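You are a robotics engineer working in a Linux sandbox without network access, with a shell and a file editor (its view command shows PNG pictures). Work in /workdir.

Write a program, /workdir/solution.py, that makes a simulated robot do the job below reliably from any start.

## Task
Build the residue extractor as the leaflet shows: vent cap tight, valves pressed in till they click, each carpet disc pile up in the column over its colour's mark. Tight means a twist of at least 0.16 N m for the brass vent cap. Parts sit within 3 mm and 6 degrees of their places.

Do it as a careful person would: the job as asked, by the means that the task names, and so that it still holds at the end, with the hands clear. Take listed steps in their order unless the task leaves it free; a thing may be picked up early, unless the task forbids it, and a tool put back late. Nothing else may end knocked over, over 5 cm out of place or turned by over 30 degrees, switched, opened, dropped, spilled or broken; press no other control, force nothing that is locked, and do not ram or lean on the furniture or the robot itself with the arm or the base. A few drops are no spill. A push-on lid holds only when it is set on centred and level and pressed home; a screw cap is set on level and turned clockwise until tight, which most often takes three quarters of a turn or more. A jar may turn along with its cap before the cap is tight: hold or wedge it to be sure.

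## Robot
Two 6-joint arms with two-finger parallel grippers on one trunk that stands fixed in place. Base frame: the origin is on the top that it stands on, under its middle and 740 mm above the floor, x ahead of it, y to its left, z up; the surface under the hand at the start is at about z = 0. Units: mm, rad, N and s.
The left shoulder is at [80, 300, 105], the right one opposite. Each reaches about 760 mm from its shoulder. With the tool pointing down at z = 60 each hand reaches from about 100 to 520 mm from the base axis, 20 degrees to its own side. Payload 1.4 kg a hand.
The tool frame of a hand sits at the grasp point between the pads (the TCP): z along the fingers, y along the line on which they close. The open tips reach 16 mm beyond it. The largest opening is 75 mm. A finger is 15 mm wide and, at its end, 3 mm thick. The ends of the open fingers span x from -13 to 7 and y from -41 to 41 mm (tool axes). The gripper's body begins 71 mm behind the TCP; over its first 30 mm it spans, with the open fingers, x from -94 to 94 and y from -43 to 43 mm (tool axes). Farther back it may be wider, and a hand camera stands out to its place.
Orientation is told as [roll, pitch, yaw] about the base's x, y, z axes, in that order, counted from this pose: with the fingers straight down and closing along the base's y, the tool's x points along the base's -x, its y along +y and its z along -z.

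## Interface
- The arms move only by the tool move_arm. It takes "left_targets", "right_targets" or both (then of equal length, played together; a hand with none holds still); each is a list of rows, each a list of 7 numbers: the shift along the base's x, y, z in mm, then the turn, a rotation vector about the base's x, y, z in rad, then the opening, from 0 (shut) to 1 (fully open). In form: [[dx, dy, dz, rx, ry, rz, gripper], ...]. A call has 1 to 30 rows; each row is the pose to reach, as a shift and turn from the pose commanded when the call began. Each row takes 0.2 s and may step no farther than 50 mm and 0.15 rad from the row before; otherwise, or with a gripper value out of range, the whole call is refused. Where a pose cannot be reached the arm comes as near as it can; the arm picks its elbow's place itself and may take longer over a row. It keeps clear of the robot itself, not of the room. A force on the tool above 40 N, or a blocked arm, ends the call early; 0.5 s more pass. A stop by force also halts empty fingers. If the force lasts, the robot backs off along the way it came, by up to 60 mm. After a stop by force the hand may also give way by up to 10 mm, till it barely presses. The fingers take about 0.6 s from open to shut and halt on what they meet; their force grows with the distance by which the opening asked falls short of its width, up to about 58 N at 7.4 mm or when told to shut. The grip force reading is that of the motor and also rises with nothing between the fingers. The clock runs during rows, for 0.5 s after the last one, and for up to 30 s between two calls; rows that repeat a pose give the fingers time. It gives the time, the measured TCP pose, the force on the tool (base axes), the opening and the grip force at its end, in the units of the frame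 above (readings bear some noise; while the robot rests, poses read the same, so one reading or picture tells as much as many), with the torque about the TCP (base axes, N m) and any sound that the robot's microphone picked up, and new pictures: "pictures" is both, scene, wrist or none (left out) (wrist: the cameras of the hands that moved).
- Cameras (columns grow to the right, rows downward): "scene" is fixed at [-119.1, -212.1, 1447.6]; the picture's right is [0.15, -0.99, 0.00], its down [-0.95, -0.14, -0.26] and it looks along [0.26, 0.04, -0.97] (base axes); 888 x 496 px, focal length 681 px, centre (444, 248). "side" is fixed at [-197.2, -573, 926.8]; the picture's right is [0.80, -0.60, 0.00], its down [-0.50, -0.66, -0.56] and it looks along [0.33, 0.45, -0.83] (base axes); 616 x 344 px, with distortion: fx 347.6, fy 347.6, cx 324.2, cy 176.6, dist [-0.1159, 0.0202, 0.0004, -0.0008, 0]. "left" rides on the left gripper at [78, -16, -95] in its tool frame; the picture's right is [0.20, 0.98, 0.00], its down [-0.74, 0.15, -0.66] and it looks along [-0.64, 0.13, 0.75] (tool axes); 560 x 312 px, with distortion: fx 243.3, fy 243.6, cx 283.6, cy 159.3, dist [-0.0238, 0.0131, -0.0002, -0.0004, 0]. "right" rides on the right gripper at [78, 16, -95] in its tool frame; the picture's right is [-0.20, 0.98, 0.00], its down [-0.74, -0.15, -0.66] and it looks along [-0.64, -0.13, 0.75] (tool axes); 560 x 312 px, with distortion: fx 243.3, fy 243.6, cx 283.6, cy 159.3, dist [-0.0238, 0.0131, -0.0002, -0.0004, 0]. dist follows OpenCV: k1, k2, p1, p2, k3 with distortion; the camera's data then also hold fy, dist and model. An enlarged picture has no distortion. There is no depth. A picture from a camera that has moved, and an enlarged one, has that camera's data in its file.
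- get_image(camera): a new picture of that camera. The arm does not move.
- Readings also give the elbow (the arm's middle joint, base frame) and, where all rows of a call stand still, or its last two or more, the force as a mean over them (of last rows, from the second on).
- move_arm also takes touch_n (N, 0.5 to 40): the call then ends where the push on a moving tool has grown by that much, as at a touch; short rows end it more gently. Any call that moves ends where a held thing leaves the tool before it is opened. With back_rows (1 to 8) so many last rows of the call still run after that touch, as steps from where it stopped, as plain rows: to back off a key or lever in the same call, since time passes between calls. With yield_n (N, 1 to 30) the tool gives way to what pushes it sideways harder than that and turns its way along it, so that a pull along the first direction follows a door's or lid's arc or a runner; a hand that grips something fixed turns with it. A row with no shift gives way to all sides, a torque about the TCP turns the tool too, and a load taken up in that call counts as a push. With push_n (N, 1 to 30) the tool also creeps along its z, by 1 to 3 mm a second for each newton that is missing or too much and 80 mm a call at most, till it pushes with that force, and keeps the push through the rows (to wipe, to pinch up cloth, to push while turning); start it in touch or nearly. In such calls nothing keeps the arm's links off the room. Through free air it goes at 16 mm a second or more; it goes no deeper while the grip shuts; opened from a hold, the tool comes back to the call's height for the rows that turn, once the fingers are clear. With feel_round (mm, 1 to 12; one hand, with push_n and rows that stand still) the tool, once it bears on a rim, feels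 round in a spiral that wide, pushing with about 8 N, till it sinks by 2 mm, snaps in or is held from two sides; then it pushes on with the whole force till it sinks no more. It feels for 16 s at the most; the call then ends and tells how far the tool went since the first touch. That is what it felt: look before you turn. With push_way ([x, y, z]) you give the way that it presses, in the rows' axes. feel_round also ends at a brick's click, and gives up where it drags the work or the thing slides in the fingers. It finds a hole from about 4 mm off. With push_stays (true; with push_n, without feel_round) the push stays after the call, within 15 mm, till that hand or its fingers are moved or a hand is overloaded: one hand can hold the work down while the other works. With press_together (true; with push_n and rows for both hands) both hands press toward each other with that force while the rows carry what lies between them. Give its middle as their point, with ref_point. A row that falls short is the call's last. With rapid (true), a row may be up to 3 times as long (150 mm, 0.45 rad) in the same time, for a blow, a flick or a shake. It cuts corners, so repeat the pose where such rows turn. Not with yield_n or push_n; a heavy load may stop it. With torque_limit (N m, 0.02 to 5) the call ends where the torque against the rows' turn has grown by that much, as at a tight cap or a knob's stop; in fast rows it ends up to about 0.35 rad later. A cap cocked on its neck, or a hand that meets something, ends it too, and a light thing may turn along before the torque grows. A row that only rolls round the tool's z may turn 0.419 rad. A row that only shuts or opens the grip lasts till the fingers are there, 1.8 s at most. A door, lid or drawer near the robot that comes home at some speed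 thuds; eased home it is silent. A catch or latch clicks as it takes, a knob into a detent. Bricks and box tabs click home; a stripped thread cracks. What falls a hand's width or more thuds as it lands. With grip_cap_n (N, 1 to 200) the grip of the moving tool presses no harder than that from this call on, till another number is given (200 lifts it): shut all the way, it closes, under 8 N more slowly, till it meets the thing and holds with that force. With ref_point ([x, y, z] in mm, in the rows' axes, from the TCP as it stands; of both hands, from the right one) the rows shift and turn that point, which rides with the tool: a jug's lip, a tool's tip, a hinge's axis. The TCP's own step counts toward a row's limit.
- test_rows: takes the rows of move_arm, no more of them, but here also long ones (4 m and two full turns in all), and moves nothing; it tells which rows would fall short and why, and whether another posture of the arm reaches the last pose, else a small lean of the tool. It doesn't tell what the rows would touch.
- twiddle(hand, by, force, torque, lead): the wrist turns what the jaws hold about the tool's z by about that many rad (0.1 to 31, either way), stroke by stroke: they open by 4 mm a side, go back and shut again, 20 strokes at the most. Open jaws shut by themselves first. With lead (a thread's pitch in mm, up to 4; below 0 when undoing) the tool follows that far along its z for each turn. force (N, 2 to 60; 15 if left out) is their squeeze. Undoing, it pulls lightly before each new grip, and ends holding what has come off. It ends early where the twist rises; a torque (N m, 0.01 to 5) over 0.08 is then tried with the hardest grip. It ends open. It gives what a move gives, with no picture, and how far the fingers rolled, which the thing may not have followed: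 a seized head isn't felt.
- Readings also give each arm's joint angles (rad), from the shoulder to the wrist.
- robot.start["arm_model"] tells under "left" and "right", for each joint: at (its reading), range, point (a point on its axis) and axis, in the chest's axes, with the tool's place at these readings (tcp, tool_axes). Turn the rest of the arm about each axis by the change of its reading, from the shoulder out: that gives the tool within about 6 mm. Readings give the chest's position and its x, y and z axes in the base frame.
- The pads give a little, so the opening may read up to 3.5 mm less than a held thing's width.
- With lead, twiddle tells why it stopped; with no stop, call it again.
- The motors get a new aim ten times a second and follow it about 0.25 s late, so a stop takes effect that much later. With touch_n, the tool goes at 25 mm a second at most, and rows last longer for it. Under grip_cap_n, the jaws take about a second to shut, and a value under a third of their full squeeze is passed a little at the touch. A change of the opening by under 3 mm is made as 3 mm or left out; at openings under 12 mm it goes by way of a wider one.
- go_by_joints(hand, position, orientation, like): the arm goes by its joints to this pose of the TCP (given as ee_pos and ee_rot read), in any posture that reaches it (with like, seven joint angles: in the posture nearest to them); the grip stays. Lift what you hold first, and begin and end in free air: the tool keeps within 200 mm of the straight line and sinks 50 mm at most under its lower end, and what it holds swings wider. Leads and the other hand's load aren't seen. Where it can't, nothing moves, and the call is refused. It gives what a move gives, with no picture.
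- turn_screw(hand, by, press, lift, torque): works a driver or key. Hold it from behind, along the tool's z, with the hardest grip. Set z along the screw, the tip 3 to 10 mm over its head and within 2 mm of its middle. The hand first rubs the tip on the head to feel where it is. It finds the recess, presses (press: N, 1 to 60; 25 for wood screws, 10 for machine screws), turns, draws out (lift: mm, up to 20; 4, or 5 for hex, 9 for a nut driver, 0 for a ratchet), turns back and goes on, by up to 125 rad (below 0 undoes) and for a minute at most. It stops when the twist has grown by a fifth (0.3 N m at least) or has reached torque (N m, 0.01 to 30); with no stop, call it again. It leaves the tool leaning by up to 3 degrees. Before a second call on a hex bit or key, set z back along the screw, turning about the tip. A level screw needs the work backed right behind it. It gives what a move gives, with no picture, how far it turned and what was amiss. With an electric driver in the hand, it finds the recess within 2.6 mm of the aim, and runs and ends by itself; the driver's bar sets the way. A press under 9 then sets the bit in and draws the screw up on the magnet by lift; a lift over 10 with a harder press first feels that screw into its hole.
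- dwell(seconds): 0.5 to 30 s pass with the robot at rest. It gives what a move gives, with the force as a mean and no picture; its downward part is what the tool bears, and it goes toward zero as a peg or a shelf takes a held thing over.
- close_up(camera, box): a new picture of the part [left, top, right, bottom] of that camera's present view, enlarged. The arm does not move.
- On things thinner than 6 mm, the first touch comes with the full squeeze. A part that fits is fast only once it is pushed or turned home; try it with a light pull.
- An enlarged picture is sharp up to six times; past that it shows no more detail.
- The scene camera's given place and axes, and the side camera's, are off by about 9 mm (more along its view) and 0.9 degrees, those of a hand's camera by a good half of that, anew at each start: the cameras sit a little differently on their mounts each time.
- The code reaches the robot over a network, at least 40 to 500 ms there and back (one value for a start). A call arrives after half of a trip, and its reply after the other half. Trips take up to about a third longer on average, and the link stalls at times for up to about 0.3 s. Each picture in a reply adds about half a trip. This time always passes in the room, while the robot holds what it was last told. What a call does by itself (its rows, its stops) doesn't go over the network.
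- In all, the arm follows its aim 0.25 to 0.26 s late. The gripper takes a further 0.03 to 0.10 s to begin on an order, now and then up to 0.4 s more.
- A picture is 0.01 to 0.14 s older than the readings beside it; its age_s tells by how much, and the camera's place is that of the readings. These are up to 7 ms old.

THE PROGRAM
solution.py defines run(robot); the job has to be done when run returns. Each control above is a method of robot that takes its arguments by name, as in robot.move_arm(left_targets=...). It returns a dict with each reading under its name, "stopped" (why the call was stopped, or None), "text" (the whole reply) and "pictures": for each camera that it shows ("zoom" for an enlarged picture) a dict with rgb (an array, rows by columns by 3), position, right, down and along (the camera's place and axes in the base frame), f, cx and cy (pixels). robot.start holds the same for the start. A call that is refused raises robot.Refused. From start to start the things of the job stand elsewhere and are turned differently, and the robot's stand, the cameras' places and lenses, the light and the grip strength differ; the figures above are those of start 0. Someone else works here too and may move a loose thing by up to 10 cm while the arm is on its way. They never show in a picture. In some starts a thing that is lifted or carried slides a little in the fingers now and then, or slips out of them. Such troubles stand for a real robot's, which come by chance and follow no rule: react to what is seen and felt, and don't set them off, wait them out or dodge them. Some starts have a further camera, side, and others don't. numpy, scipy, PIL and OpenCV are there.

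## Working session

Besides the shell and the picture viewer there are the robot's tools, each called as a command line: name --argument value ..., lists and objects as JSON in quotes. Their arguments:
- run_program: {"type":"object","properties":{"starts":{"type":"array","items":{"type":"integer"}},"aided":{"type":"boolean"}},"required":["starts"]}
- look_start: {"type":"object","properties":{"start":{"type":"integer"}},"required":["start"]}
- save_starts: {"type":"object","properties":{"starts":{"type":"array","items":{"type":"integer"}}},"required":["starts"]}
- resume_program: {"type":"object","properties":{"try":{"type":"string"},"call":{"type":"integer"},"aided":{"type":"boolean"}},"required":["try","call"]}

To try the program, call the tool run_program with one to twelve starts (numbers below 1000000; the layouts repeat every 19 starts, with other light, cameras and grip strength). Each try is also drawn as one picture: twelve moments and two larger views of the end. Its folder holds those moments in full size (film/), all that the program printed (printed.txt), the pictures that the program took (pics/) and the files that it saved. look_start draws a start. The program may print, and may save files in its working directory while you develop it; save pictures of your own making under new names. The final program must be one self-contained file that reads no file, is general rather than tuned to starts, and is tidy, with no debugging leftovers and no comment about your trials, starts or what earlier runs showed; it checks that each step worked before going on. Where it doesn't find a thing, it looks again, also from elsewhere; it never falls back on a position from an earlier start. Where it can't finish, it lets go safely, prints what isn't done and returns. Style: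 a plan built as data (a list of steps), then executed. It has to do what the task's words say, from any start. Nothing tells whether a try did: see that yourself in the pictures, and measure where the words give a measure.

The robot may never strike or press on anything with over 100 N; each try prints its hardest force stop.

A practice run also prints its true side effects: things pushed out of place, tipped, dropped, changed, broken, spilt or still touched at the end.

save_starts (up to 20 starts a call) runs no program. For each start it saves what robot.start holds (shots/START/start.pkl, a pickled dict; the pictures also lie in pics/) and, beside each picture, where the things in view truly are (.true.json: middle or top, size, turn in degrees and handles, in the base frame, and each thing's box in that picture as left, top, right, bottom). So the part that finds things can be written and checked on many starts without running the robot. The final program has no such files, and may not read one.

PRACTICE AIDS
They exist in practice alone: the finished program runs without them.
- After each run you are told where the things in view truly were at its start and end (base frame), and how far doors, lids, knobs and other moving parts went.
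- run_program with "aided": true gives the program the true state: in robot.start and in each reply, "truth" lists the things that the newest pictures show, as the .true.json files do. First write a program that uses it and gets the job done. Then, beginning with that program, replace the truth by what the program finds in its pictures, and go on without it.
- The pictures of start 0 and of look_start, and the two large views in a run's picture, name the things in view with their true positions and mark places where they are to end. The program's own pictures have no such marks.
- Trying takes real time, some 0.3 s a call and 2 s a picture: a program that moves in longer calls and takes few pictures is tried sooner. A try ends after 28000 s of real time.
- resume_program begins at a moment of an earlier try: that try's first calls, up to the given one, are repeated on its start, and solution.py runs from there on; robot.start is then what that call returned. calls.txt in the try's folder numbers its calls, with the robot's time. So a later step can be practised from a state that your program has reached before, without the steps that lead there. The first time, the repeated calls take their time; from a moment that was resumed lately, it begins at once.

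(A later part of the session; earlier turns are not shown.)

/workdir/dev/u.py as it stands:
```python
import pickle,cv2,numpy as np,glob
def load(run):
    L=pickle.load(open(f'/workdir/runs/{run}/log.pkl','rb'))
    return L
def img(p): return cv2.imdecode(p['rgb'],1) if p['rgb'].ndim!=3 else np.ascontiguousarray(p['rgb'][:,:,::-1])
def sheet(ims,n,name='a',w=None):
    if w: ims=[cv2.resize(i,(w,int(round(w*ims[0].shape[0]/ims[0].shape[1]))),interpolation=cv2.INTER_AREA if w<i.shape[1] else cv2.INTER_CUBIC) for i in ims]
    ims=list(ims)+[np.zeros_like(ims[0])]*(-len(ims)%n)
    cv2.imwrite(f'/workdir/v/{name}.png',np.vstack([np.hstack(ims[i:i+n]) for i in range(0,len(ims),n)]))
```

```bash
cd /workdir/src; cat p10_scout.py; cat ../dev/d1.py ../dev/t50.py
```

```text
# ----------------------------------------------------------- finding the things

STOCK = {"base": 1, "leaflet": 1, "rack": 1, "lid": 1, "plate": 1, "strip": 1,
         "cap": 1, "valve": 4, "column": 4, "disc": 4, "vial": 4}
SURE_MERIT = 0.48


def around(point):
    """Points over a place, which a camera has to see to look at it."""
    return point + np.array([(0, 0, 25), (14, 0, 10), (-14, 0, 10), (0, 14, 10), (0, -14, 10)])


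@dataclass
class Sighting:
    """A resting pose with its sigmas, and the fit that began there (seen: in the camera's frame)."""
    merit: float
    kind: str
    start: np.ndarray
    sigmas: list
    camera: Node
    seen: np.ndarray
    fit: Fit

    @property
    def pose(self):
        return self.camera.pose @ self.seen


class Scout:
    """Searches the table, first with the fixed cameras and then with those of the hands."""

    def __init__(self, cell):
        self.cell, self.leads, self.lost, self.looks = cell, [], [], np.zeros(len(SPOTS))
        self.unsettled = True

    def missing(self, small=None):
        return [kind for kind, count in STOCK.items()
                if len(self.cell.all_of(kind)) < count and small in (None, kind in RESTING_TILTS)]

    def is_taken(self, shape, pose):
        """Whether a shape at this pose would stand inside something else."""
        balls = carry_balls(pose, shape.balls)
        balls[:, :3] = (balls[:, :3] + carry(pose, shape.middle)) / 2
        return Solids.join([STAND] + [thing.solids for thing in self.cell.things]).clearance(balls) < -1.5

    def footing(self, kind, pose, eye):
        """A resting pose, raised onto any flat thing that lies under it, and its sigmas."""
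        shape = SHAPES[kind]
        if kind not in RESTING_TILTS:
            return pose, [5, 5, 0.15, 0.002, 0.002, 0.05]
        centre = carry(pose, shape.middle)
        flats = Solids.join([thing.solids for thing in self.cell.all_of("plate", "strip", "foot")])
        probe = np.array([[*centre[:2], 1.0, 0]])
        if flats.clearance(probe + [0, 0, 3, 0]) < 0:
            pose = shifted(pose, (eye - centre) * SLAB / (eye - centre)[2])
        if flats.clearance(probe) < (14 if abs(pose[2, 2]) > 0.9 else shape.radius):
            return pose, [4, 4, 3.5, 0.22, 0.22, 0.15]
        return pose, [4, 4, 0.25, 0.015, 0.015, 0.1]

    def sightings(self, view, kinds, spots):
        """What shows of these kinds of things near the spots."""
        blockers, found = self.cell.blockers(view, slack=10.0), []
        pixels, depths = view.project(spots + UP * 15)
        spots = spots[view.inside(pixels, -10) & (depths > 50) & (depths < view.focal / 0.3)]
        clear = spots[~blockers.hide(spots + UP * 24, view.eye)]
        for kind in kinds if len(clear) else ():
            shape, tried = SHAPES[kind], []
            near = busy_spots(view, clear, kind) if kind in RESTING_TILTS else spots
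            for pose in likely_poses(view, kind, near) if len(near) else ():
                pose, sigmas = self.footing(kind, pose, view.eye)
                if (len(tried) >= 12 or any(np.abs(carry(pose - past, np.eye(3) * 20)).max() < 4 for past in tried)
                        or self.is_taken(shape, pose) or not has_its_colours(view, shape, pose, blockers)):
                    continue
                tried.append(pose)
                prior = np.diag(np.square(np.add(sigmas, [0, 0, 0.04 * shape.radius, 0.01, 0.01, 0])))
                fit = fit_shape(view, shape, pose, prior, blockers, 1 if kind in RESTING_TILTS else 3)
                whole = Trace(view, shape, fit.pose, NOTHING, cropped=False)
                merit = fit.merit * min(1.0, 0.3 + fit.count / max(len(whole), 40))
                if merit > 0.33 and has_its_colours(view, shape, fit.pose, blockers):
                    seen = inverse(view.camera.pose) @ fit.pose
                    found.append(Sighting(merit, kind, pose, sigmas, view.camera, seen, fit))
        return found

    def adopt(self, sightings, least=SURE_MERIT):
        """Takes the best sightings for what is missing, and keeps the weaker ones as leads."""
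        cell, adopted = self.cell, []
        for sighting in sorted(sightings, key=lambda s: (s.kind in ("strip", "vial"), -s.merit)):
            kind, shape = sighting.kind, SHAPES[sighting.kind]
            if self.is_taken(shape, sighting.pose) or self.is_taken(shape, sighting.start):
                continue
            if sighting.merit < least or kind not in self.missing():
                self.leads.append((sighting.merit, kind, carry(sighting.pose, shape.middle)))
                continue
            sigmas = [30, 30, *sighting.sigmas[2:]]
            thing = next((thing for thing in self.lost if thing.kind == kind), None)
            if thing:
                self.lost.remove(thing)
                thing.put(sighting.start, sigmas)
            else:
                thing = Thing(cell.filter, kind, sighting.start, sigmas)
            fit = replace(sighting.fit, twist=twist_between(thing.pose, sighting.pose, thing.centre))
            cell.filter.absorb(thing, sighting.camera, shape, fit)
            thing.sights = [sighting.camera.pose[:3, 3] - thing.centre]
            cell.things.append(thing)
            adopted.append(thing)
        return adopted

    def forget(self, thing):
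        """Gives up where a thing was thought to be; the search for it begins there."""
        self.cell.things.remove(thing)
        self.lost.append(thing)
        thing.misses, thing.pile, self.unsettled = 0, None, True
        self.looks[norm(SPOTS[:, :2] - thing.centre[:2], axis=1) < 130] = 0

    def doubt(self, point, reach):
        """Marks the loose things around a mishap for another look."""
        self.unsettled = True
        for thing in self.cell.all_of(*HOLDS):
            if not thing.parent and norm(thing.points[:, :2] - point[:2], axis=1).min() < reach:
                thing.sights = thing.sights[-1:]

    def overview(self, view):
        """Looks for the large things in a view, and for how far the bare table goes."""
        cell = self.cell
        cell.take_bearings(view)
        self.adopt(self.sightings(view, self.missing(small=False), SPOTS), 0.42)
        if np.trace(cell.filter.relation(cell.things[0], view.camera, view.eye)[1][3:, 3:]) < 0.025 ** 2:
            cell.room.widen(bare_table(view, cell.blockers(view, slack=15.0)))

    def sweep(self, name, wanted=True):
        """Searches the wanted spots that a camera has in sight, tile by tile."""
        cell, view = self.cell, self.cell.picture(name)
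        self.overview(view)
        kinds, found = self.missing(small=True), []
        pixels, depths = view.project(SPOTS + UP * 20)
        todo = np.flatnonzero(wanted & view.inside(pixels, 8) & (depths > 60) & (depths < view.focal / 0.3))
        todo = todo[~cell.blockers(view, slack=20.0).hide(SPOTS[todo] + UP * 24, view.eye)]
        while kinds and len(todo):
            first = todo[np.argmin(pixels[todo] @ [0.3, 1])]
            scale = view.focal / depths[first]
            tile = view.size / np.clip(1.5 / scale, 1, 5)
            margin = min(36 * scale, tile[1] / 4)
            band = todo[np.abs(pixels[todo, 1] - pixels[first, 1] - tile[1] / 2 + margin) <= tile[1] / 2 - margin + 1]
            corner = np.array([max(pixels[band, 0].min(), pixels[first, 0] - tile[0] + 2 * margin), pixels[first, 1]])
            corner = np.clip(corner - margin, 0, view.size - tile)
            inner = (np.clip(np.abs(pixels[todo] - corner - tile / 2) - tile / 2 + margin - 1, 0, None) == 0)
            inner |= np.abs(pixels[todo] - view.size / 2) > view.size / 2 - margin
            done = (inner & (np.abs(pixels[todo] - corner - tile / 2) < tile / 2)).all(1) | (todo == first)
            found += self.sightings(cell.picture(name, np.r_[corner, corner + tile]), kinds, SPOTS[todo[done]])
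            self.looks[todo[done]] += 1
            todo = todo[~done]
        self.adopt(found)

    def confirm(self, name, thing, least=0.42):
        """Checks a thing in an enlarged picture; if it isn't there, searches the place afresh."""
        cell = self.cell
        view = cell.zoom(name, thing.points, 14)
        seen = cell.observe(view, thing, least if thing.kind in HOLDS else 0.0)
        if seen and (not thing.small or has_its_colours(view, thing.shape, thing.pose, cell.blockers(view, [thing]))):
            self.note_pile(view, thing)
            return
        thing.misses += 1
        if thing.kind in HOLDS or thing.misses > 1:
            self.forget(thing)
            if thing.small:
                self.examine(name, thing.centre)
            else:
                self.overview(cell.picture(name))

    def examine(self, name, point, reach=35.0):
        """Takes a close look at one place for any small part that is missing."""
        view = self.cell.zoom(name, np.array([point * [1, 1, 0], point * [1, 1, 0] + UP * 50]), reach)
        spots = SPOTS[norm(SPOTS[:, :2] - point[:2], axis=1) < reach]
        for thing in self.adopt(self.sightings(view, self.missing(small=True), spots), 0.42):
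            self.note_pile(view, thing)
        self.leads = [lead for lead in self.leads if norm(lead[2][:2] - point[:2]) > 25]

    def note_pile(self, view, thing):
        if thing.kind == "disc":
            top, flank, _ = patch_colours(view, thing.shape, thing.pose, self.cell.blockers(view, [thing]))
            thing.pile = next((pile for pile in (top, thing.pile, flank) if pile is not None), None)

    def inspect(self, hand):
        """Checks whatever is still in doubt and lies in good sight of a hand's camera."""
        cell, view = self.cell, self.cell.picture(hand.name)
        cell.find_fingers(hand, view)
        if not cell.take_bearings(view):
            return
        for thing in sorted(cell.things, key=lambda thing: norm(thing.centre - view.eye)):
            sight = view.eye - thing.centre
            news = all(angle_between(sight, past) > 0.3 or norm(past) > 560 for past in thing.sights)
            if (news and not thing.confirmed and thing.kind != "foot" and norm(sight) < min(520, 1.8 * sight[2])
                    and cell.share_in_sight(view, thing) > 0.85):
                self.confirm(hand.name, thing)

    def recheck(self, hand, thing):
        """Looks whether a part that a hand hovers over, and its neighbours, are still in place."""
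        cell, view, place = self.cell, self.cell.picture(hand.name), thing.centre
        seen = cell.take_bearings(view)
        self.confirm(hand.name, thing, SURE_MERIT)
        for other in cell.all_of(*HOLDS):
            if (other not in (thing, *seen) and not other.parent and norm(other.centre - place) < 170
                    and cell.share_in_sight(view, other) > 0.9 and not cell.observe(view, other)):
                self.confirm(hand.name, other)
        if thing not in cell.things:
            self.sweep(hand.name, norm(SPOTS - place, axis=1) < 130)

    def read_marks(self):
        """The names of the colours that are marked on the base, station by station."""
        cell, sights = self.cell, []
        for _ in range(4):
            base = cell.all_of("base")[0]
            marks = carry(base.pose, [(x, -53, DECK) for x in STATIONS])
            hand = self.visit(marks.mean(0), sights)
            view = cell.zoom(hand.name if hand else "scene", marks, 30)
            cell.observe(view, base)
            colours = patch_colours(view, base.shape, base.pose, cell.blockers(view, [base]))[:4]
            names = name_piles(colours)
            if sum(colour is not None and tint_of(colour) == name for colour, name in zip(colours, names)) >= 3:
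                return names
            sights.append(view.eye - marks.mean(0))
        raise Trouble("the colour marks could not be read")

    def visit(self, point, sights=()):
        """Brings the nearer hand that can see a point from a new side to it, and returns that hand."""
        def preference(joints, ways):
            return from_above(joints, ways) + sum(3.0 * (ways @ unit(sight) > 0.92) for sight in sights)

        for hand in sorted(self.cell.hands, key=lambda hand: norm(arm_root(hand.side) - point)):
            self.cell.park(self.cell.other(hand))
            if self.cell.face(hand, around(point), preference):
                self.inspect(hand)
                return hand
        return None

    def survey(self):
        """Finds all the things, and calibrates the arms and cameras by looking at them."""
        cell = self.cell
        for name in cell.fixed:
            self.overview(cell.lenses[name])
        for swivels in ((0.9, 1.3), (-0.3, -0.25)):
            if self.missing():
                for hand, swivel in zip(cell.hands, swivels):
                    cell.park(hand, swivel)
                self.sweep("scene", self.looks == 0)
        for hand, swivel in itertools.product(cell.hands, (0, -0.7, 0.3)):
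            if {"base", "leaflet"} & set(self.missing()):
                cell.park(cell.other(hand))
                cell.travel(hand, np.array([hand.side * swivel, -0.55, 1.75, 1.45, 0, 0]), ceiling=PARTS_HEIGHT)
                self.overview(cell.picture(hand.name))
        if "base" in self.missing():
            raise Trouble("the extractor's base was not found")
        middle = cell.all_of("base")[0].centre
        for hand in cell.hands:
            cell.park(cell.other(hand))
            for roll in (0.0, -0.9, 0.9):
                if cell.face(hand, around(middle),
                             lambda joints, ways: from_above(joints, ways) + np.abs(joints[:, 5] - roll)):
                    self.inspect(hand)
            cell.find_fingers(hand, cell.zoom(hand.name, carry(hand.pose, [[0, 45, 15], [0, -45, 15], [0, 0, -20]])))
        self.complete()

    def complete(self, visits=20):
        """Goes on looking till every part is found and confirmed."""
        cell, visited = self.cell, []
        for _ in range(visits):
            wanted = set(self.missing()) & {"base", *HOLDS}
            places = [(thing.centre, thing.sights) for thing in cell.all_of(*HOLDS) if not thing.confirmed]
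            places += [(point, ()) for _, kind, point in sorted(self.leads, key=lambda lead: -lead[0])
                       if kind in wanted][:1]
            places = [place for place in places if sum(norm(place[0] - past) < 30 for past in visited) < 2]
            if not places and not wanted:
                break
            point, sights = places[0] if places else (self.least_searched(), ())
            visited.append(point)
            hand = self.visit(point, sights)
            for _, kind, lead in self.leads if hand else ():
                if kind in self.missing(small=True) and norm(lead - point) < 60:
                    self.examine(hand.name, lead)
                    break
            if hand and set(self.missing()) & {"base", *HOLDS}:
                self.sweep(hand.name, norm(SPOTS - point, axis=1) < 260)
            self.leads = [lead for lead in self.leads if norm(lead[2] - point) > 30]
            self.looks[norm(SPOTS - point, axis=1) < 100] += 1
        self.unsettled = False

    def least_searched(self):
        """The place among the known things around which the least has been searched."""
        known = np.array([thing.centre for thing in self.cell.all_of("base", *HOLDS) + self.lost])
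        apart = norm(SPOTS[:, None, :2] - known[:, :2], axis=2).min(1)
        free = Solids.join([STAND] + [thing.solids for thing in self.cell.all_of("base", "leaflet")])
        worth = 0.15 ** self.looks * np.exp(-(apart / 170) ** 2) * (free.heights(SPOTS + UP * 5).max(0).min(0) > 5)
        near = norm(SPOTS[::3, None] - SPOTS, axis=2) < 70
        return SPOTS[::3][np.argmax(worth[::3] * (near @ worth))] + UP * 15
import pickle,cv2,numpy as np,glob,time,json,os,traceback,functools
import S
from S import *
from u import sheet
cv2.setNumThreads(1)
np.set_printoptions(suppress=True,linewidth=200,precision=2)
TAP=None
def fmt(x):
    if isinstance(x,(float,np.floating)): return f'{x:.2f}'
    if isinstance(x,S.Thing): return f'{x.kind}@{x.centre.round().astype(int).tolist()}'.replace(' ','')
    if isinstance(x,S.Hand): return x.name
    if isinstance(x,np.ndarray): return str(x.round(2)) if x.size<=7 else (f'T{x[:3,3].round(1)}z{x[:3,2].round(2)}' if x.shape==(4,4) else f'<{x.shape}>')
    if isinstance(x,(list,tuple)): return '['+' '.join(map(fmt,x[:8]))+']'
    if isinstance(x,(str,int,bool,type(None),np.bool_,np.integer)): return str(x)
    return '<'+type(x).__name__+'>'
def say(*a):
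    s=' '.join(map(fmt,a))
    if TAP: print(f'[{TAP.n} {TAP.t:.0f}s]',s,file=TAP.out)
    else: print(s)
S.say=say
def draw(v,items,scale=1,im=None):
    if im is None: im=cv2.resize(np.ascontiguousarray(v.image[:,:,::-1]),None,fx=scale,fy=scale,interpolation=cv2.INTER_CUBIC)
    for it in items:
        sh,T=it[:2]; col=it[2] if len(it)>2 else (0,0,255); bl=it[3] if len(it)>3 else NOTHING
        for p in Trace(v,sh,T,bl,4/scale**.5,2000).pixels: cv2.circle(im,tuple(np.round(((p+.5)*scale-.5)*16).astype(int)),7,col,-1,cv2.LINE_AA,4)
    return im
def label(im,s,y=16,col=(0,255,255)):
    cv2.putText(im,s,(4,y),0,.5,(0,0,0),3); cv2.putText(im,s,(4,y),0,.5,col,1); return im
def truthpose(t):
    n=t['name'].split()[-1]; c=np.array(t['centre']); R=turn(2,np.radians(t['yaw']))
    if n=='valve' or t['tilt']: R=R@turn(1,np.radians(t['tilt']))
    return n,frame(c)@R@frame([0,0,-t['size'][2]/2])
def truth_of(layout): return json.load(open(f'/workdir/shots/{layout%19}/pics/000_scene.true.json'))['things']
class Tap:
    def __init__(s,robot):
        global TAP; TAP=s; s.r=robot; s.start=robot.start; s.Refused=robot.Refused; s.n=0; s.k=0; s.t=0; s.log=[]; s.truth=robot.start.get('truth')
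        for d in ('dbg','snap'): os.makedirs(d,exist_ok=True)
        s.out=open('out.txt','w',buffering=1); s.t0=time.time()
    def __getattr__(s,m):
        def f(**k):
            r=getattr(s.r,m)(**k); s.n+=1; s.t=r.get('time_s',s.t); s.last=r; s.log.append((m,k,{a:b for a,b in r.items() if a!='pictures'}))
            if r.get('truth'): s.truth=r['truth']
            ex=[l for l in r['text'].split('\n') if not l.startswith(('left','right','time_s','chest','head pan'))] if m not in('close_up','get_image','test_rows') else []
            if r['stopped'] or ex: say('  !',m,r['stopped'],ex)
            return r
        return f
    def dump(s): say('cpu',time.process_time(),'wall',time.time()-s.t0); pickle.dump(s.log,open('log.pkl','wb'))
S.View.__getstate__=lambda s:{k:v for k,v in s.__dict__.items() if k not in('image','smooth','levels','dbg')}
S.Cell.__getstate__=lambda s:{k:v for k,v in s.__dict__.items() if k!='robot'}
_pic=S.Cell.picture
def picture(self,name,box=None):
    v=_pic(self,name,box)
    if TAP:
        if not hasattr(TAP,'keep'): cv2.imwrite(f'dbg/{TAP.n:04d}.jpg',v.image[:,:,::-1])
        TAP.k+=1; pickle.dump((self,name,TAP.k),open(f'snap/{TAP.n:04d}.pkl','wb')); v.n=TAP.n; v.name=name
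    return v
S.Cell.picture=picture
def rundir(run): return glob.glob(f'/workdir/runs/{run}*')[0]
def snap(run,n):
    d=rundir(run); c,name,k=pickle.load(open(f'{d}/snap/{n:04d}.pkl','rb')); f=sorted((f for f in glob.glob(f'{d}/pics/*.png') if '/000_' not in f),key=lambda f:int(f.split('/')[-1].split('_')[0]))[k-1]
    p=json.load(open(f[:-3]+'json')); p['rgb']=cv2.imread(f)[:,:,::-1]; v=View(p,c.lenses[name].camera); v.name=name; return c,v
def overlay(view,shape,pose,blockers,text,good):
    if not TAP or not hasattr(view,'n'): return
    if not hasattr(view,'dbg'): view.dbg=None; view.lab=0
    view.dbg=draw(view,[(shape,pose,(0,0,255) if good else (255,0,0),blockers)],728/view.size[0],view.dbg); view.lab+=1
    label(view.dbg,f'{view.n} {text}',16*view.lab); cv2.imwrite(f'dbg/{view.n:04d}.jpg',view.dbg)
_fit=S.Cell.fit; _obs=S.Cell.observe; FITS=[]; STAT=[]
def fit(self,view,thing,*a,**k):
    f=_fit(self,view,thing,*a,**k); FITS.append(f); return f
def observe(self,view,thing,*a,**k):
    FITS.clear(); bl=self.blockers(view,[thing]); cam=view.camera.pose; r=_obs(self,view,thing,*a,**k); n=FITS[0]; w=FITS[-1]; f=w if r and r==w.merit and r!=n.merit else n
    STAT.append((thing.kind,r,f is not n,n.surprise,view.focal,getattr(view,'name','')))
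    if f.count:
        overlay(view,thing.shape,view.camera.pose@inverse(cam)@f.pose,bl,f'{thing.kind} {f.merit:.2f} s{f.surprise:.0f}',r>0)
        say('      fit' if r else '      NOFIT',getattr(view,'name',''),thing.kind,f'm {n.merit:.2f}/{w.merit:.2f}{" WIDE" if f is not n else ""} n {f.count} sur {f.surprise:.0f} {1/f.grain:.1f}px',(f.twist*[1,1,1,57.3,57.3,57.3]).round(1))
    return r
S.Cell.fit=fit; S.Cell.observe=observe
def traced(cls,*names,indent='  ',result=False):
    for name in names:
        def wrap(fn,name=name):
            @functools.wraps(fn)
            def g(self,*a,**k):
                if not result: say(indent+name,*a,*k.values())
                r=fn(self,*a,**k)
                if result: say(indent+name,*a,'->',r)
                return r
            return g
        setattr(cls,name,wrap(getattr(cls,name)))
_s=S.Scout.sightings
def sightings(self,view,kinds,spots):
    f=_s(self,view,kinds,spots)
    for x in sorted(f,key=lambda x:-x.merit)[:8]: overlay(view,SHAPES[x.kind],x.pose,NOTHING,f'{x.kind}? {x.merit:.2f}',x.merit>.48)
    if f: say('    sightings',*[f'{x.kind}{x.merit:.2f}@{carry(x.pose,SHAPES[x.kind].middle)[:2].round().astype(int).tolist()}'.replace(' ','') for x in sorted(f,key=lambda x:-x.merit)[:6]])
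    return f
S.Scout.sightings=sightings
traced(S.Scout,'sweep','confirm','examine','inspect','visit'); traced(S.Cell,'face',result=True)
def compare(c,layout):
    for tt in truth_of(layout):
        k,p=truthpose(tt); t=min(c.all_of(k),key=lambda t:norm(t.centre-tt['centre']),default=None)
        if t is None: say('  MISSING',tt['name'],tt['centre']); continue
        e=t.centre-tt['centre']; a=np.degrees(angle_between(t.pose[:3,2],p[:3,2]))
        say('  BAD' if norm(e)>6 or a>8 else '  ok ',tt['name'],tt['centre'],tt['tilt'],'err',e.round(1),a,'conf',t.confirmed,tint_of(t.pile) if t.pile is not None else '')
def start_number(): return int(os.getcwd().split('start')[-1].split('_')[0])

_ab=S.Filter.absorb
def absorb(self,node,camera,shape,fit,slack=1.):
    if slack>1: say('      group',len(shape.members),f'm {fit.merit:.2f} n {fit.count} sur {fit.surprise:.0f}',(fit.twist*[1,1,1,57.3,57.3,57.3]).round(1))
    return _ab(self,node,camera,shape,fit,slack)
S.Filter.absorb=absorb
traced(S.Scout,'forget')
from d1 import *
import d1,sys
from multiprocessing import Pool
NT=[0]
def permits(h,path,op):
    NT[0]+=1; return min(Space(h.cell,h,postures=[h.cell.parking(h.cell.other(h))]).gaps(q,op)[2] for q in path)>float(os.environ.get('GAP',5))
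S.Hand.permits=permits
def load(d):
    lay=int(d.split('start')[1])%19
    if os.path.exists(d+'/scout.pkl'):
        s=pickle.load(open(d+'/scout.pkl','rb')); c=s.cell; s.unsettled=False
        T=truth_of(lay); c.things=[t for t in c.things if t.kind not in('rack','lid','vial','column','disc')]
        for tt in T:
            k,p=truthpose(tt)
            if k=='valve': continue
            if k in RESTING_TILTS and tt['tilt']>60: p=shifted(resting(k,min(RESTING_TILTS[k],key=lambda x:abs(x-tt['tilt'])),np.radians(tt['yaw'])),np.array(tt['centre'])*[1,1,0])
            t=Thing(c.filter,k,p,[1]*3+[.01]*3); c.things.append(t)
            if k=='disc': t.pile=np.array(TINTS[tt['name'].split()[0]])
        return s
    s=pickle.load(open(sorted(glob.glob(d+'/cp/*.pkl'))[0],'rb')).scout
    for t in s.cell.all_of('cap'): t.put(shifted(resting('cap',0),t.centre*[1,1,0]),t.sigmas)
    return s
def setq(h,q): h.wrist.joints=h.wrist.reading_for(q); h.wrist.correct(np.zeros(30))
def dry(s,name):
    c=s.cell; F=Fitter(s); out=[]; NT[0]=0; t0=time.process_time(); n=0
    def pick(tr):
        setq(c.other(tr.hand),c.parking(c.other(tr.hand))); F.tr=tr
        out.append(f'{tr.thing.kind[:3]}{tr.hand.name[0].upper()}{"" if tr.final else "~"}{math.degrees(tr.grip.lean):.0f}:{tr.take.cost:.1f}+{tr.put.cost:.1f}')
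    def end(h,st): setq(h,solve_joints(h.side,st.above))
    def set_down(h,st): F.tr.thing.put(st.part,[1]*6); F.tr.thing.put(*settled(F.tr.thing)); end(h,st)
    def insert(h,seat,st): t=F.tr.thing; t.put(F.entry(seat,3 if seat.push else np.mean(seat.depths)),[1]*6,F.supports(seat)[-1]); F.filled[seat]=t; end(h,st)
    def reach(h,t,g,st): out.append(f'[{h.name[0].upper()}{math.degrees(g.lean):.0f}:{st.cost:.1f}]'); end(h,st); raise StopIteration
    F.porter.pick=pick; F.porter.set_down=set_down; F.insert=insert; F.porter.reach=reach; s.complete=lambda:0
    bs=F.best_stroke
    def best(cap): r=bs(cap); out.append(f'stroke{len(r[2])}'); return r
    F.best_stroke=best; bad=0
    for st in make_plan(PILES):
        for i in range(7):
            if st.is_done(F): break
            try: st.skill(F,st.seat); n+=1
            except StopIteration:
                F.fastened.add(st.seat); t=F.filled[st.seat]; t.put(F.entry(st.seat,11),[1]*6,t.parent)
            except Trouble as e:
                out.append(f'\n   !!{st.title}: {e} {[fmt(t) for t in F.candidates(st.seat)]}\n'); bad=1
                if st.skill is Fitter.install:
                    t=(F.candidates(st.seat) or [Thing(c.filter,st.seat.kind,np.eye(4),[1]*6)])[0]; t.put(F.entry(st.seat,11 if st.seat.push else np.mean(st.seat.depths)),[1]*6,F.supports(st.seat)[-1]); F.filled[st.seat]=t
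                else: F.fastened.add(st.seat)
        else: out.append('\n !!LOOP\n')
    return f'{name} trips {n} tests {NT[0]} cpu {time.process_time()-t0:.0f} '+' '.join(out)
def job(d):
    try: return dry(load(d),d.split('/')[-1]+f' L{int(d.split("start")[1])%19}')
    except Exception: return d+traceback.format_exc()[-700:]
if __name__=='__main__':
    for r in Pool(2).imap(job,[d for a in sys.argv[1:] for d in sorted(glob.glob(f'/workdir/runs/{a}*'))]): print(r,flush=True)
```

```bash
cd /workdir/src; sed -n 118,375p p4_vision.py
```

```text
        self.view, self.pivot = view, carry(pose, shape.middle)
        step = spacing / view.scale(self.pivot)
        points, ways = shape.edges(carry(inverse(pose), view.eye), step)
        points, ways = carry(pose, points), ways @ pose[:3, :3].T
        pixels, depths = view.project(points)
        run = view.project(points + 0.1 * ways)[0] - pixels
        length = norm(run, axis=1)
        framed = view.inside(pixels) if cropped else True
        seen = np.flatnonzero(framed & (depths > 20) & (length * depths > 0.03 * view.focal))
        seen = seen[::1 + len(seen) // (2 * most)]
        seen = seen[~shape.solids.moved(pose).grown(-0.3).hide(points[seen], view.eye)]
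        bare = len(seen)
        seen = seen[~blockers.hide(points[seen], view.eye)]
        self.open_share = len(seen) / max(bare, 1)
        self.points, self.pixels = points[seen], pixels[seen]
        self.normals = run[seen, ::-1] * [1, -1] / length[seen, None]

    def __len__(self):
        return len(self.points)

    def motion(self):
        """Pixel motion of each point with a twist about the pivot (n x 2 x 6)."""
        camera = self.view.camera.pose
        local = carry(inverse(camera), self.points)
        slant = local[:, :2, None] / local[:, 2:, None]
        shift = (camera[:3, :2].T - slant * camera[:3, 2]) * self.view.focal / local[:, 2:, None]
        return np.concatenate([shift, np.cross((self.points - self.pivot)[:, None], shift)], 2)


@dataclass
class Fit:
    """A fitted pose, the information behind it, the mm to a pixel (grain), and the share of
    its edges that were found: of all (support), and in the least found direction (weakest)."""
    pose: np.ndarray
    support: float = 0.0
    count: int = 0
    twist: np.ndarray = None
    information: np.ndarray = None
    pull: np.ndarray = None
    surprise: float = 0.0
    weakest: float = 0.0
    grain: float = 1.0

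    @property
    def merit(self):
        return (2 * self.support + self.weakest) / 3 - 0.004 * self.surprise


def rough_twists(trace, prior, count, coarse):
    """Likely starts for a fit, and their blur: a search within the prior."""
    motion = trace.motion()
    centroid = motion.mean(0)
    spread = centroid @ prior @ centroid.T + np.eye(2) * 1e-3
    extent = float(norm(trace.pixels.std(0)))
    reach = 3.2 * math.sqrt(np.linalg.eigvalsh(spread)[1])
    shrink = max(coarse, min(4, round(min(extent / 22, reach / 6))))
    gain = prior @ centroid.T @ np.linalg.inv(spread)
    values, vectors = np.linalg.eigh(prior - gain @ centroid @ prior)
    rest = vectors * np.sqrt(np.maximum(values, 0))
    _, sizes, modes = np.linalg.svd(np.einsum("ni,nij->nj", trace.normals, motion) @ rest, False)
    grids = []
    for size, most in zip(sizes / math.sqrt(len(trace)), (4, 1)):
        steps = min(most, int(2.2 * size / (1.8 * shrink) + 0.4))
        grids.append(np.arange(-steps, steps + 1) * 2.2 / (steps + 0.5))
    reach = int(np.clip(reach / shrink + 1, 2, 70))
    shifts = np.moveaxis(np.mgrid[-reach:reach + 1, -reach:reach + 1][::-1], 0, -1) * shrink
    cost = np.einsum("...i,ij,...j", shifts, np.linalg.inv(spread + np.eye(2) * shrink ** 2), shifts)
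    some, found = slice(None, None, 1 + len(trace) // 110), []
    for mix in itertools.product(*grids):
        twist = rest @ (modes[:2].T @ mix)
        pixels = (trace.pixels[some] + motion[some] @ twist + 0.5) / shrink - 0.5
        scores = shift_scores(trace.view.level(shrink)[1], pixels, trace.normals[some], reach)
        scores *= np.exp(-0.012 * (cost + np.dot(mix, mix))).astype(np.float32)
        found += [(value, shifts[y, x], twist + gain @ shifts[y, x]) for value, x, y in peaks(scores, count, 2)]
    chosen = []
    for value, shift, twist in sorted(found, key=lambda item: -item[0]):
        if all(norm(shift - other) > 2.5 * shrink and value > 0.7 * best for best, other, _ in chosen):
            chosen.append((value, shift, twist))
    return [twist for _, _, twist in chosen[:count]] or [np.zeros(6)], 2.4 * shrink


def refine(view, shape, start, prior, blockers, twist, blur, coarse):
    """Draws the model's edges onto those of the picture, coarse to fine."""
    pivot, stiffness = carry(start, shape.middle), np.linalg.inv(prior)
    finest = max(0.9 * coarse, 0.22 * view.scale(pivot))
    blur = max(blur, 1.5 * finest)
    for width in [*np.geomspace(blur, finest, 1 + math.ceil(math.log(blur / finest) / 0.45)), finest]:
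        trace = Trace(view, shape, nudged(start, twist, pivot), blockers)
        if len(trace) < 12:
            return Fit(start)
        slopes = np.einsum("ni,nij->nj", trace.normals, trace.motion())
        offsets, weights = view.edge_peaks(trace.pixels, trace.normals, 2.5 * width, max(coarse, int(width / 2.2)))
        change = np.zeros(6)
        for _ in range(3):
            at = slopes @ change
            match = weights * np.exp(-0.5 * ((offsets - at[:, None]) / width) ** 2)
            target = (match ** 3 * offsets).sum(1) / ((match ** 3).sum(1) + 1e-12)
            trust = np.minimum(match.max(1), 1)
            weighted = slopes.T * trust / (1.5 * width) ** 2
            information, pull = weighted @ slopes, weighted @ (target - at)
            step = np.linalg.solve(information + stiffness, pull - stiffness @ (twist + change))
            change, pull = change + step, pull - information @ step
        twist = twist + change
    shares = eigh(trace.normals.T * trust @ trace.normals, trace.normals.T @ trace.normals + np.eye(2))[0]
    return Fit(nudged(start, twist, pivot), float(trust.mean()), len(trace), twist, information,
               pull, float(twist @ stiffness @ twist), float(shares[0]), 1 / view.scale(pivot))


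def fit_shape(view, shape, start, prior, blockers, tries=3):
    """The best fit of a shape near a starting pose with the given covariance."""
    trace = Trace(view, shape, start, blockers)
    if len(trace) < 12:
        return Fit(start)
    prior = prior + np.diag([1e-3] * 3 + [1e-7] * 3)
    coarse = max(1, round(shape.roughness * view.scale(trace.pivot)))
    twists, blur = rough_twists(trace, prior, tries, coarse)
    return max((refine(view, shape, start, prior, blockers, twist, blur, coarse) for twist in twists),
               key=lambda fit: fit.merit)


# ------------------------------------------------------------ Kalman filter

class Filter:
    """The joint covariance of the errors of all nodes."""

    def __init__(self):
        self.covariance, self.nodes = np.zeros((0, 0)), []

    def enrol(self, node, count):
        size = len(self.covariance)
        self.covariance = np.pad(self.covariance, (0, count))
        self.nodes.append(node)
        return slice(size, size + count)

    def fade(self, slot, sigmas, keep=0.0):
        """Keeps a share of what is known of some errors and renews the rest."""
        keep = np.broadcast_to(keep, len(sigmas))
        self.covariance[slot] *= keep[:, None]
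        self.covariance[:, slot] *= keep
        self.covariance[slot, slot] += np.diag(np.square(sigmas) * (1 - keep ** 2))

    def loosen(self, slot, sigmas):
        self.covariance[slot, slot] += np.diag(np.square(sigmas))

    def relation(self, node, camera, pivot):
        """How a node moves against a camera with the errors, and that covariance."""
        slopes = node.twists(pivot) - camera.twists(pivot)
        return slopes, slopes @ self.covariance @ slopes.T

    def absorb(self, node, camera, shape, fit, slack=1.0):
        """Takes in a fit that began at the node's present pose; with slack it counts for less."""
        start, eye = node.pose, camera.pose
        pivot = carry(start, shape.middle)
        slopes, prior = self.relation(node, camera, pivot)
        sight = pivot - eye[:3, 3]
        floor = np.diag([1.0] * 3 + [(1.7 / shape.radius) ** 2] * 3)
        floor[:3, :3] += np.outer(sight, sight) * (0.5 / shape.radius) ** 2
        floor *= (0.11 ** 2 + (0.6 * fit.grain) ** 2) * slack ** 2
        soften = np.linalg.inv(np.eye(6) + fit.information @ floor)
        information = soften @ fit.information
        gain = self.covariance @ slopes.T @ np.linalg.inv(np.eye(6) + information @ prior)
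        errors = gain @ soften @ (fit.information @ fit.twist + fit.pull)
        self.correct(errors)
        reached = twist_between(start, eye @ inverse(camera.pose) @ node.pose, pivot)
        self.correct(gain @ information @ (slopes @ errors - reached))
        self.covariance -= gain @ information @ slopes @ self.covariance
        self.covariance = (self.covariance + self.covariance.T) / 2

    def correct(self, errors):
        for node in self.nodes:
            node.correct(errors[node.slot])


class Node:
    """An uncertain pose, given relative to a parent node or to the base frame."""

    def __init__(self, estimator, pose, sigmas, parent=None, middle=(0, 0, 0)):
        self.estimator, self.middle = estimator, middle
        self.slot = estimator.enrol(self, 6)
        self.put(pose, sigmas, parent)

    def put(self, pose, sigmas, parent=None):
        """Starts afresh from a pose; the sigmas are along the parent's axes."""
        self.parent, self.sigmas = parent, sigmas
        self.local = inverse(parent.pose) @ pose if parent else pose
        self.estimator.fade(self.slot, sigmas)

    @property
    def pose(self):
        return self.parent.pose @ self.local if self.parent else self.local

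    @property
    def centre(self):
        return carry(self.pose, self.middle)

    def twists(self, point):
        if self.parent:
            slopes, axes = self.parent.twists(point), self.parent.pose[:3, :3]
        else:
            slopes, axes = np.zeros((6, len(self.estimator.covariance))), np.eye(3)
        slopes[:, self.slot] = np.block([[axes, cross_matrix(self.centre - point) @ axes],
                                         [np.zeros((3, 3)), axes]])
        return slopes

    def correct(self, twist):
        self.local = nudged(self.local, twist, carry(self.local, self.middle))


class Wrist:
    """The tool of an arm: its joint readings plus a model of their errors.

    The error of a joint is a sum of five terms: an offset, two that vary with
    the angle, the backlash, and a remainder that is forgotten as the arm moves.
    """

    USUAL = np.array([0.0, 0.4, 1.5, 1.0, 0.0, 0.0])
    SIGMAS = np.radians(np.outer([1.4, 1.3, 0.7, 0.05, 0.16], np.ones(6))).ravel()
    BACKLASH = math.radians(0.12)

    def __init__(self, estimator, side, joints):
        self.estimator, self.side, self.joints = estimator, side, joints
        self.play, self.weights = np.zeros(6), np.outer([0, 0, 0, -self.BACKLASH, 0], np.ones(6))
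        self.slot = estimator.enrol(self, 30)
        estimator.fade(self.slot, self.SIGMAS)
        self.correct(np.zeros(30))

    def terms(self, joints):
        away = joints - self.USUAL
        return np.array([np.ones(6), np.sin(away), 1 - np.cos(away), self.play, np.ones(6)])

    def error_at(self, joints):
        return (self.weights * self.terms(joints)).sum(0)

    def reading_for(self, angles):
        return angles - self.error_at(angles - self.error_at(angles))

    def read(self, joints):
        moved = joints - self.joints
        moved[np.abs(moved) < 0.0004] = 0
        keep = np.ones((5, 6))
        keep[4] = np.exp(-np.sqrt(np.abs(moved) / 0.15 + np.abs(moved).sum() / 3))
        self.estimator.fade(self.slot, self.SIGMAS, keep.ravel())
        self.joints, self.play = joints, np.clip(self.play + moved / self.BACKLASH / 2, -1, 1)
        self.correct((self.weights * (keep - 1)).ravel())

    def loosen(self):
        self.estimator.loosen(self.slot, self.SIGMAS * np.repeat([0, 0, 0, 0, 1.5], 6))

    def twists(self, point):
        slopes = np.zeros((6, len(self.estimator.covariance)))
        twists = joint_twists(self.side, self.angles, point)
        slopes[:, self.slot] = np.tile(twists, 5) * self.terms(self.joints).ravel()
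        return slopes

    def correct(self, errors):
        self.weights = self.weights + errors.reshape(5, 6)
        self.angles = self.joints + self.error_at(self.joints)
        self.pose = tool_pose(self.side, self.angles)
```

```bash
cd /workdir/runs; ls; ls 023_start214; grep -E "no longer|slipped|slid|shifted|BAD" 02[0-3]*/out.txt 019*/out.txt | cut -c1-170 | head -30; cat 023_start214/printed.txt | head -20
```

```text
002_start0
003_start0
003_start19
003_start38
004_start0
005_start0
006_start0
007_start0
007_start19
008_start0
008_start19
009_start0
010_start0
011_start0
011_start19
011_start38
011_start57
012_start0
012_start19
012_start38
012_start57
013_start0
013_start19
013_start38
013_start57
013_start76
013_start95
014_start76
015_start1
015_start10
015_start2
015_start3
015_start4
015_start5
015_start6
015_start7
015_start8
015_start9
016_start114
016_start116
016_start118
016_start121
016_start124
016_start131
017_start190
017_start191
017_start192
017_start193
017_start194
017_start197
017_start199
017_start200
017_start201
017_start204
017_start207
017_start208
018_start211
018_start213
018_start214
018_start216
018_start219
018_start220
018_start221
018_start222
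018_start224
018_start225
018_start226
018_start227
019_start214
019_start221
019_start222
020_start0
021_start0
021_start1
021_start2
021_start3
021_start4
021_start5
022_start0
022_start1
022_start10
022_start2
022_start3
022_start4
022_start8
022_start9
023_start214
023_start222
023_start224
023_start225
calls.txt
cp
dbg
film
film.png
log.pkl
out.txt
pics
printed.txt
snap
solution.py
023_start225/out.txt:[151 235s]   BAD orange vial rack [440.00 -121.00 31.00] 0 err [ 4.6  4.1 -0.3] 0.06 conf True 
023_start225/out.txt:[151 235s]   BAD white extractor lid [434.00 -349.00 21.00] 0 err [ 7.2  3.3 -0.6] 0.04 conf True 
023_start225/out.txt:[151 235s]   BAD collecting vial [329.00 -425.00 28.00] 0 err [ 7.3  2.8 -0. ] 0.74 conf True 
023_start225/out.txt:[151 235s]   BAD blue carpet disc [359.00 -314.00 7.00] 0 err [ 5.7  3.6 -0.7] 0.16 conf True blue
023_start225/out.txt:[151 235s]   BAD collecting vial [312.00 -586.00 28.00] 0 err [7.7 2.7 0.1] 0.38 conf True 
023_start225/out.txt:[151 235s]   BAD yellow carpet disc [410.00 -575.00 7.00] 0 err [ 7.9  3.8 -0.7] 0.69 conf True yellow
023_start225/out.txt:[151 235s]   BAD red carpet disc [114.00 -380.00 7.00] 0 err [ 6.8  1.1 -0.7] 0.23 conf True red
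023_start225/out.txt:[151 235s]   BAD collecting vial [547.00 -478.00 28.00] 0 err [ 7.7  4.2 -0.1] 0.56 conf True 
023_start225/out.txt:[151 235s]   BAD green carpet disc [152.00 -581.00 7.00] 0 err [ 8.   1.9 -0.6] 0.47 conf True green
019_start221/out.txt:[158 254s]   BAD filter column [300.00 203.00 19.00] 83 err [0.9 2.1 1.4] 77.75 conf True 
019_start221/out.txt:[174 281s]   TROUBLE the cap has slid too far in the fingers
019_start222/out.txt:[105 146s]   BAD red carpet disc [361.00 -428.00 7.00] 0 err [-5.8 -3.  -0.7] 0.25 conf True red
019_start222/out.txt:[105 146s]   BAD green carpet disc [296.00 -469.00 7.00] 0 err [-6.  -2.5 -0.7] 0.78 conf True green
019_start222/out.txt:[303 340s]   TROUBLE the cap has slid too far in the fingers
Trouble: the valve does not sit right
Trouble: the valve does not sit right
Trouble: the valve does not sit right
Trouble: the valve does not sit right
Not done: set valve 2 on its port; press valve 2 home; set valve 3 on its port; press valve 3 home; set valve 4 on its port; press valve 4 home; put column 1 into its valve; put column 2 into its valve; put column 3 into its valve; put column 4 into its valve; put the blue disc into its column; put the yellow disc into its column; put the red disc into its column; put the green disc into its column
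```

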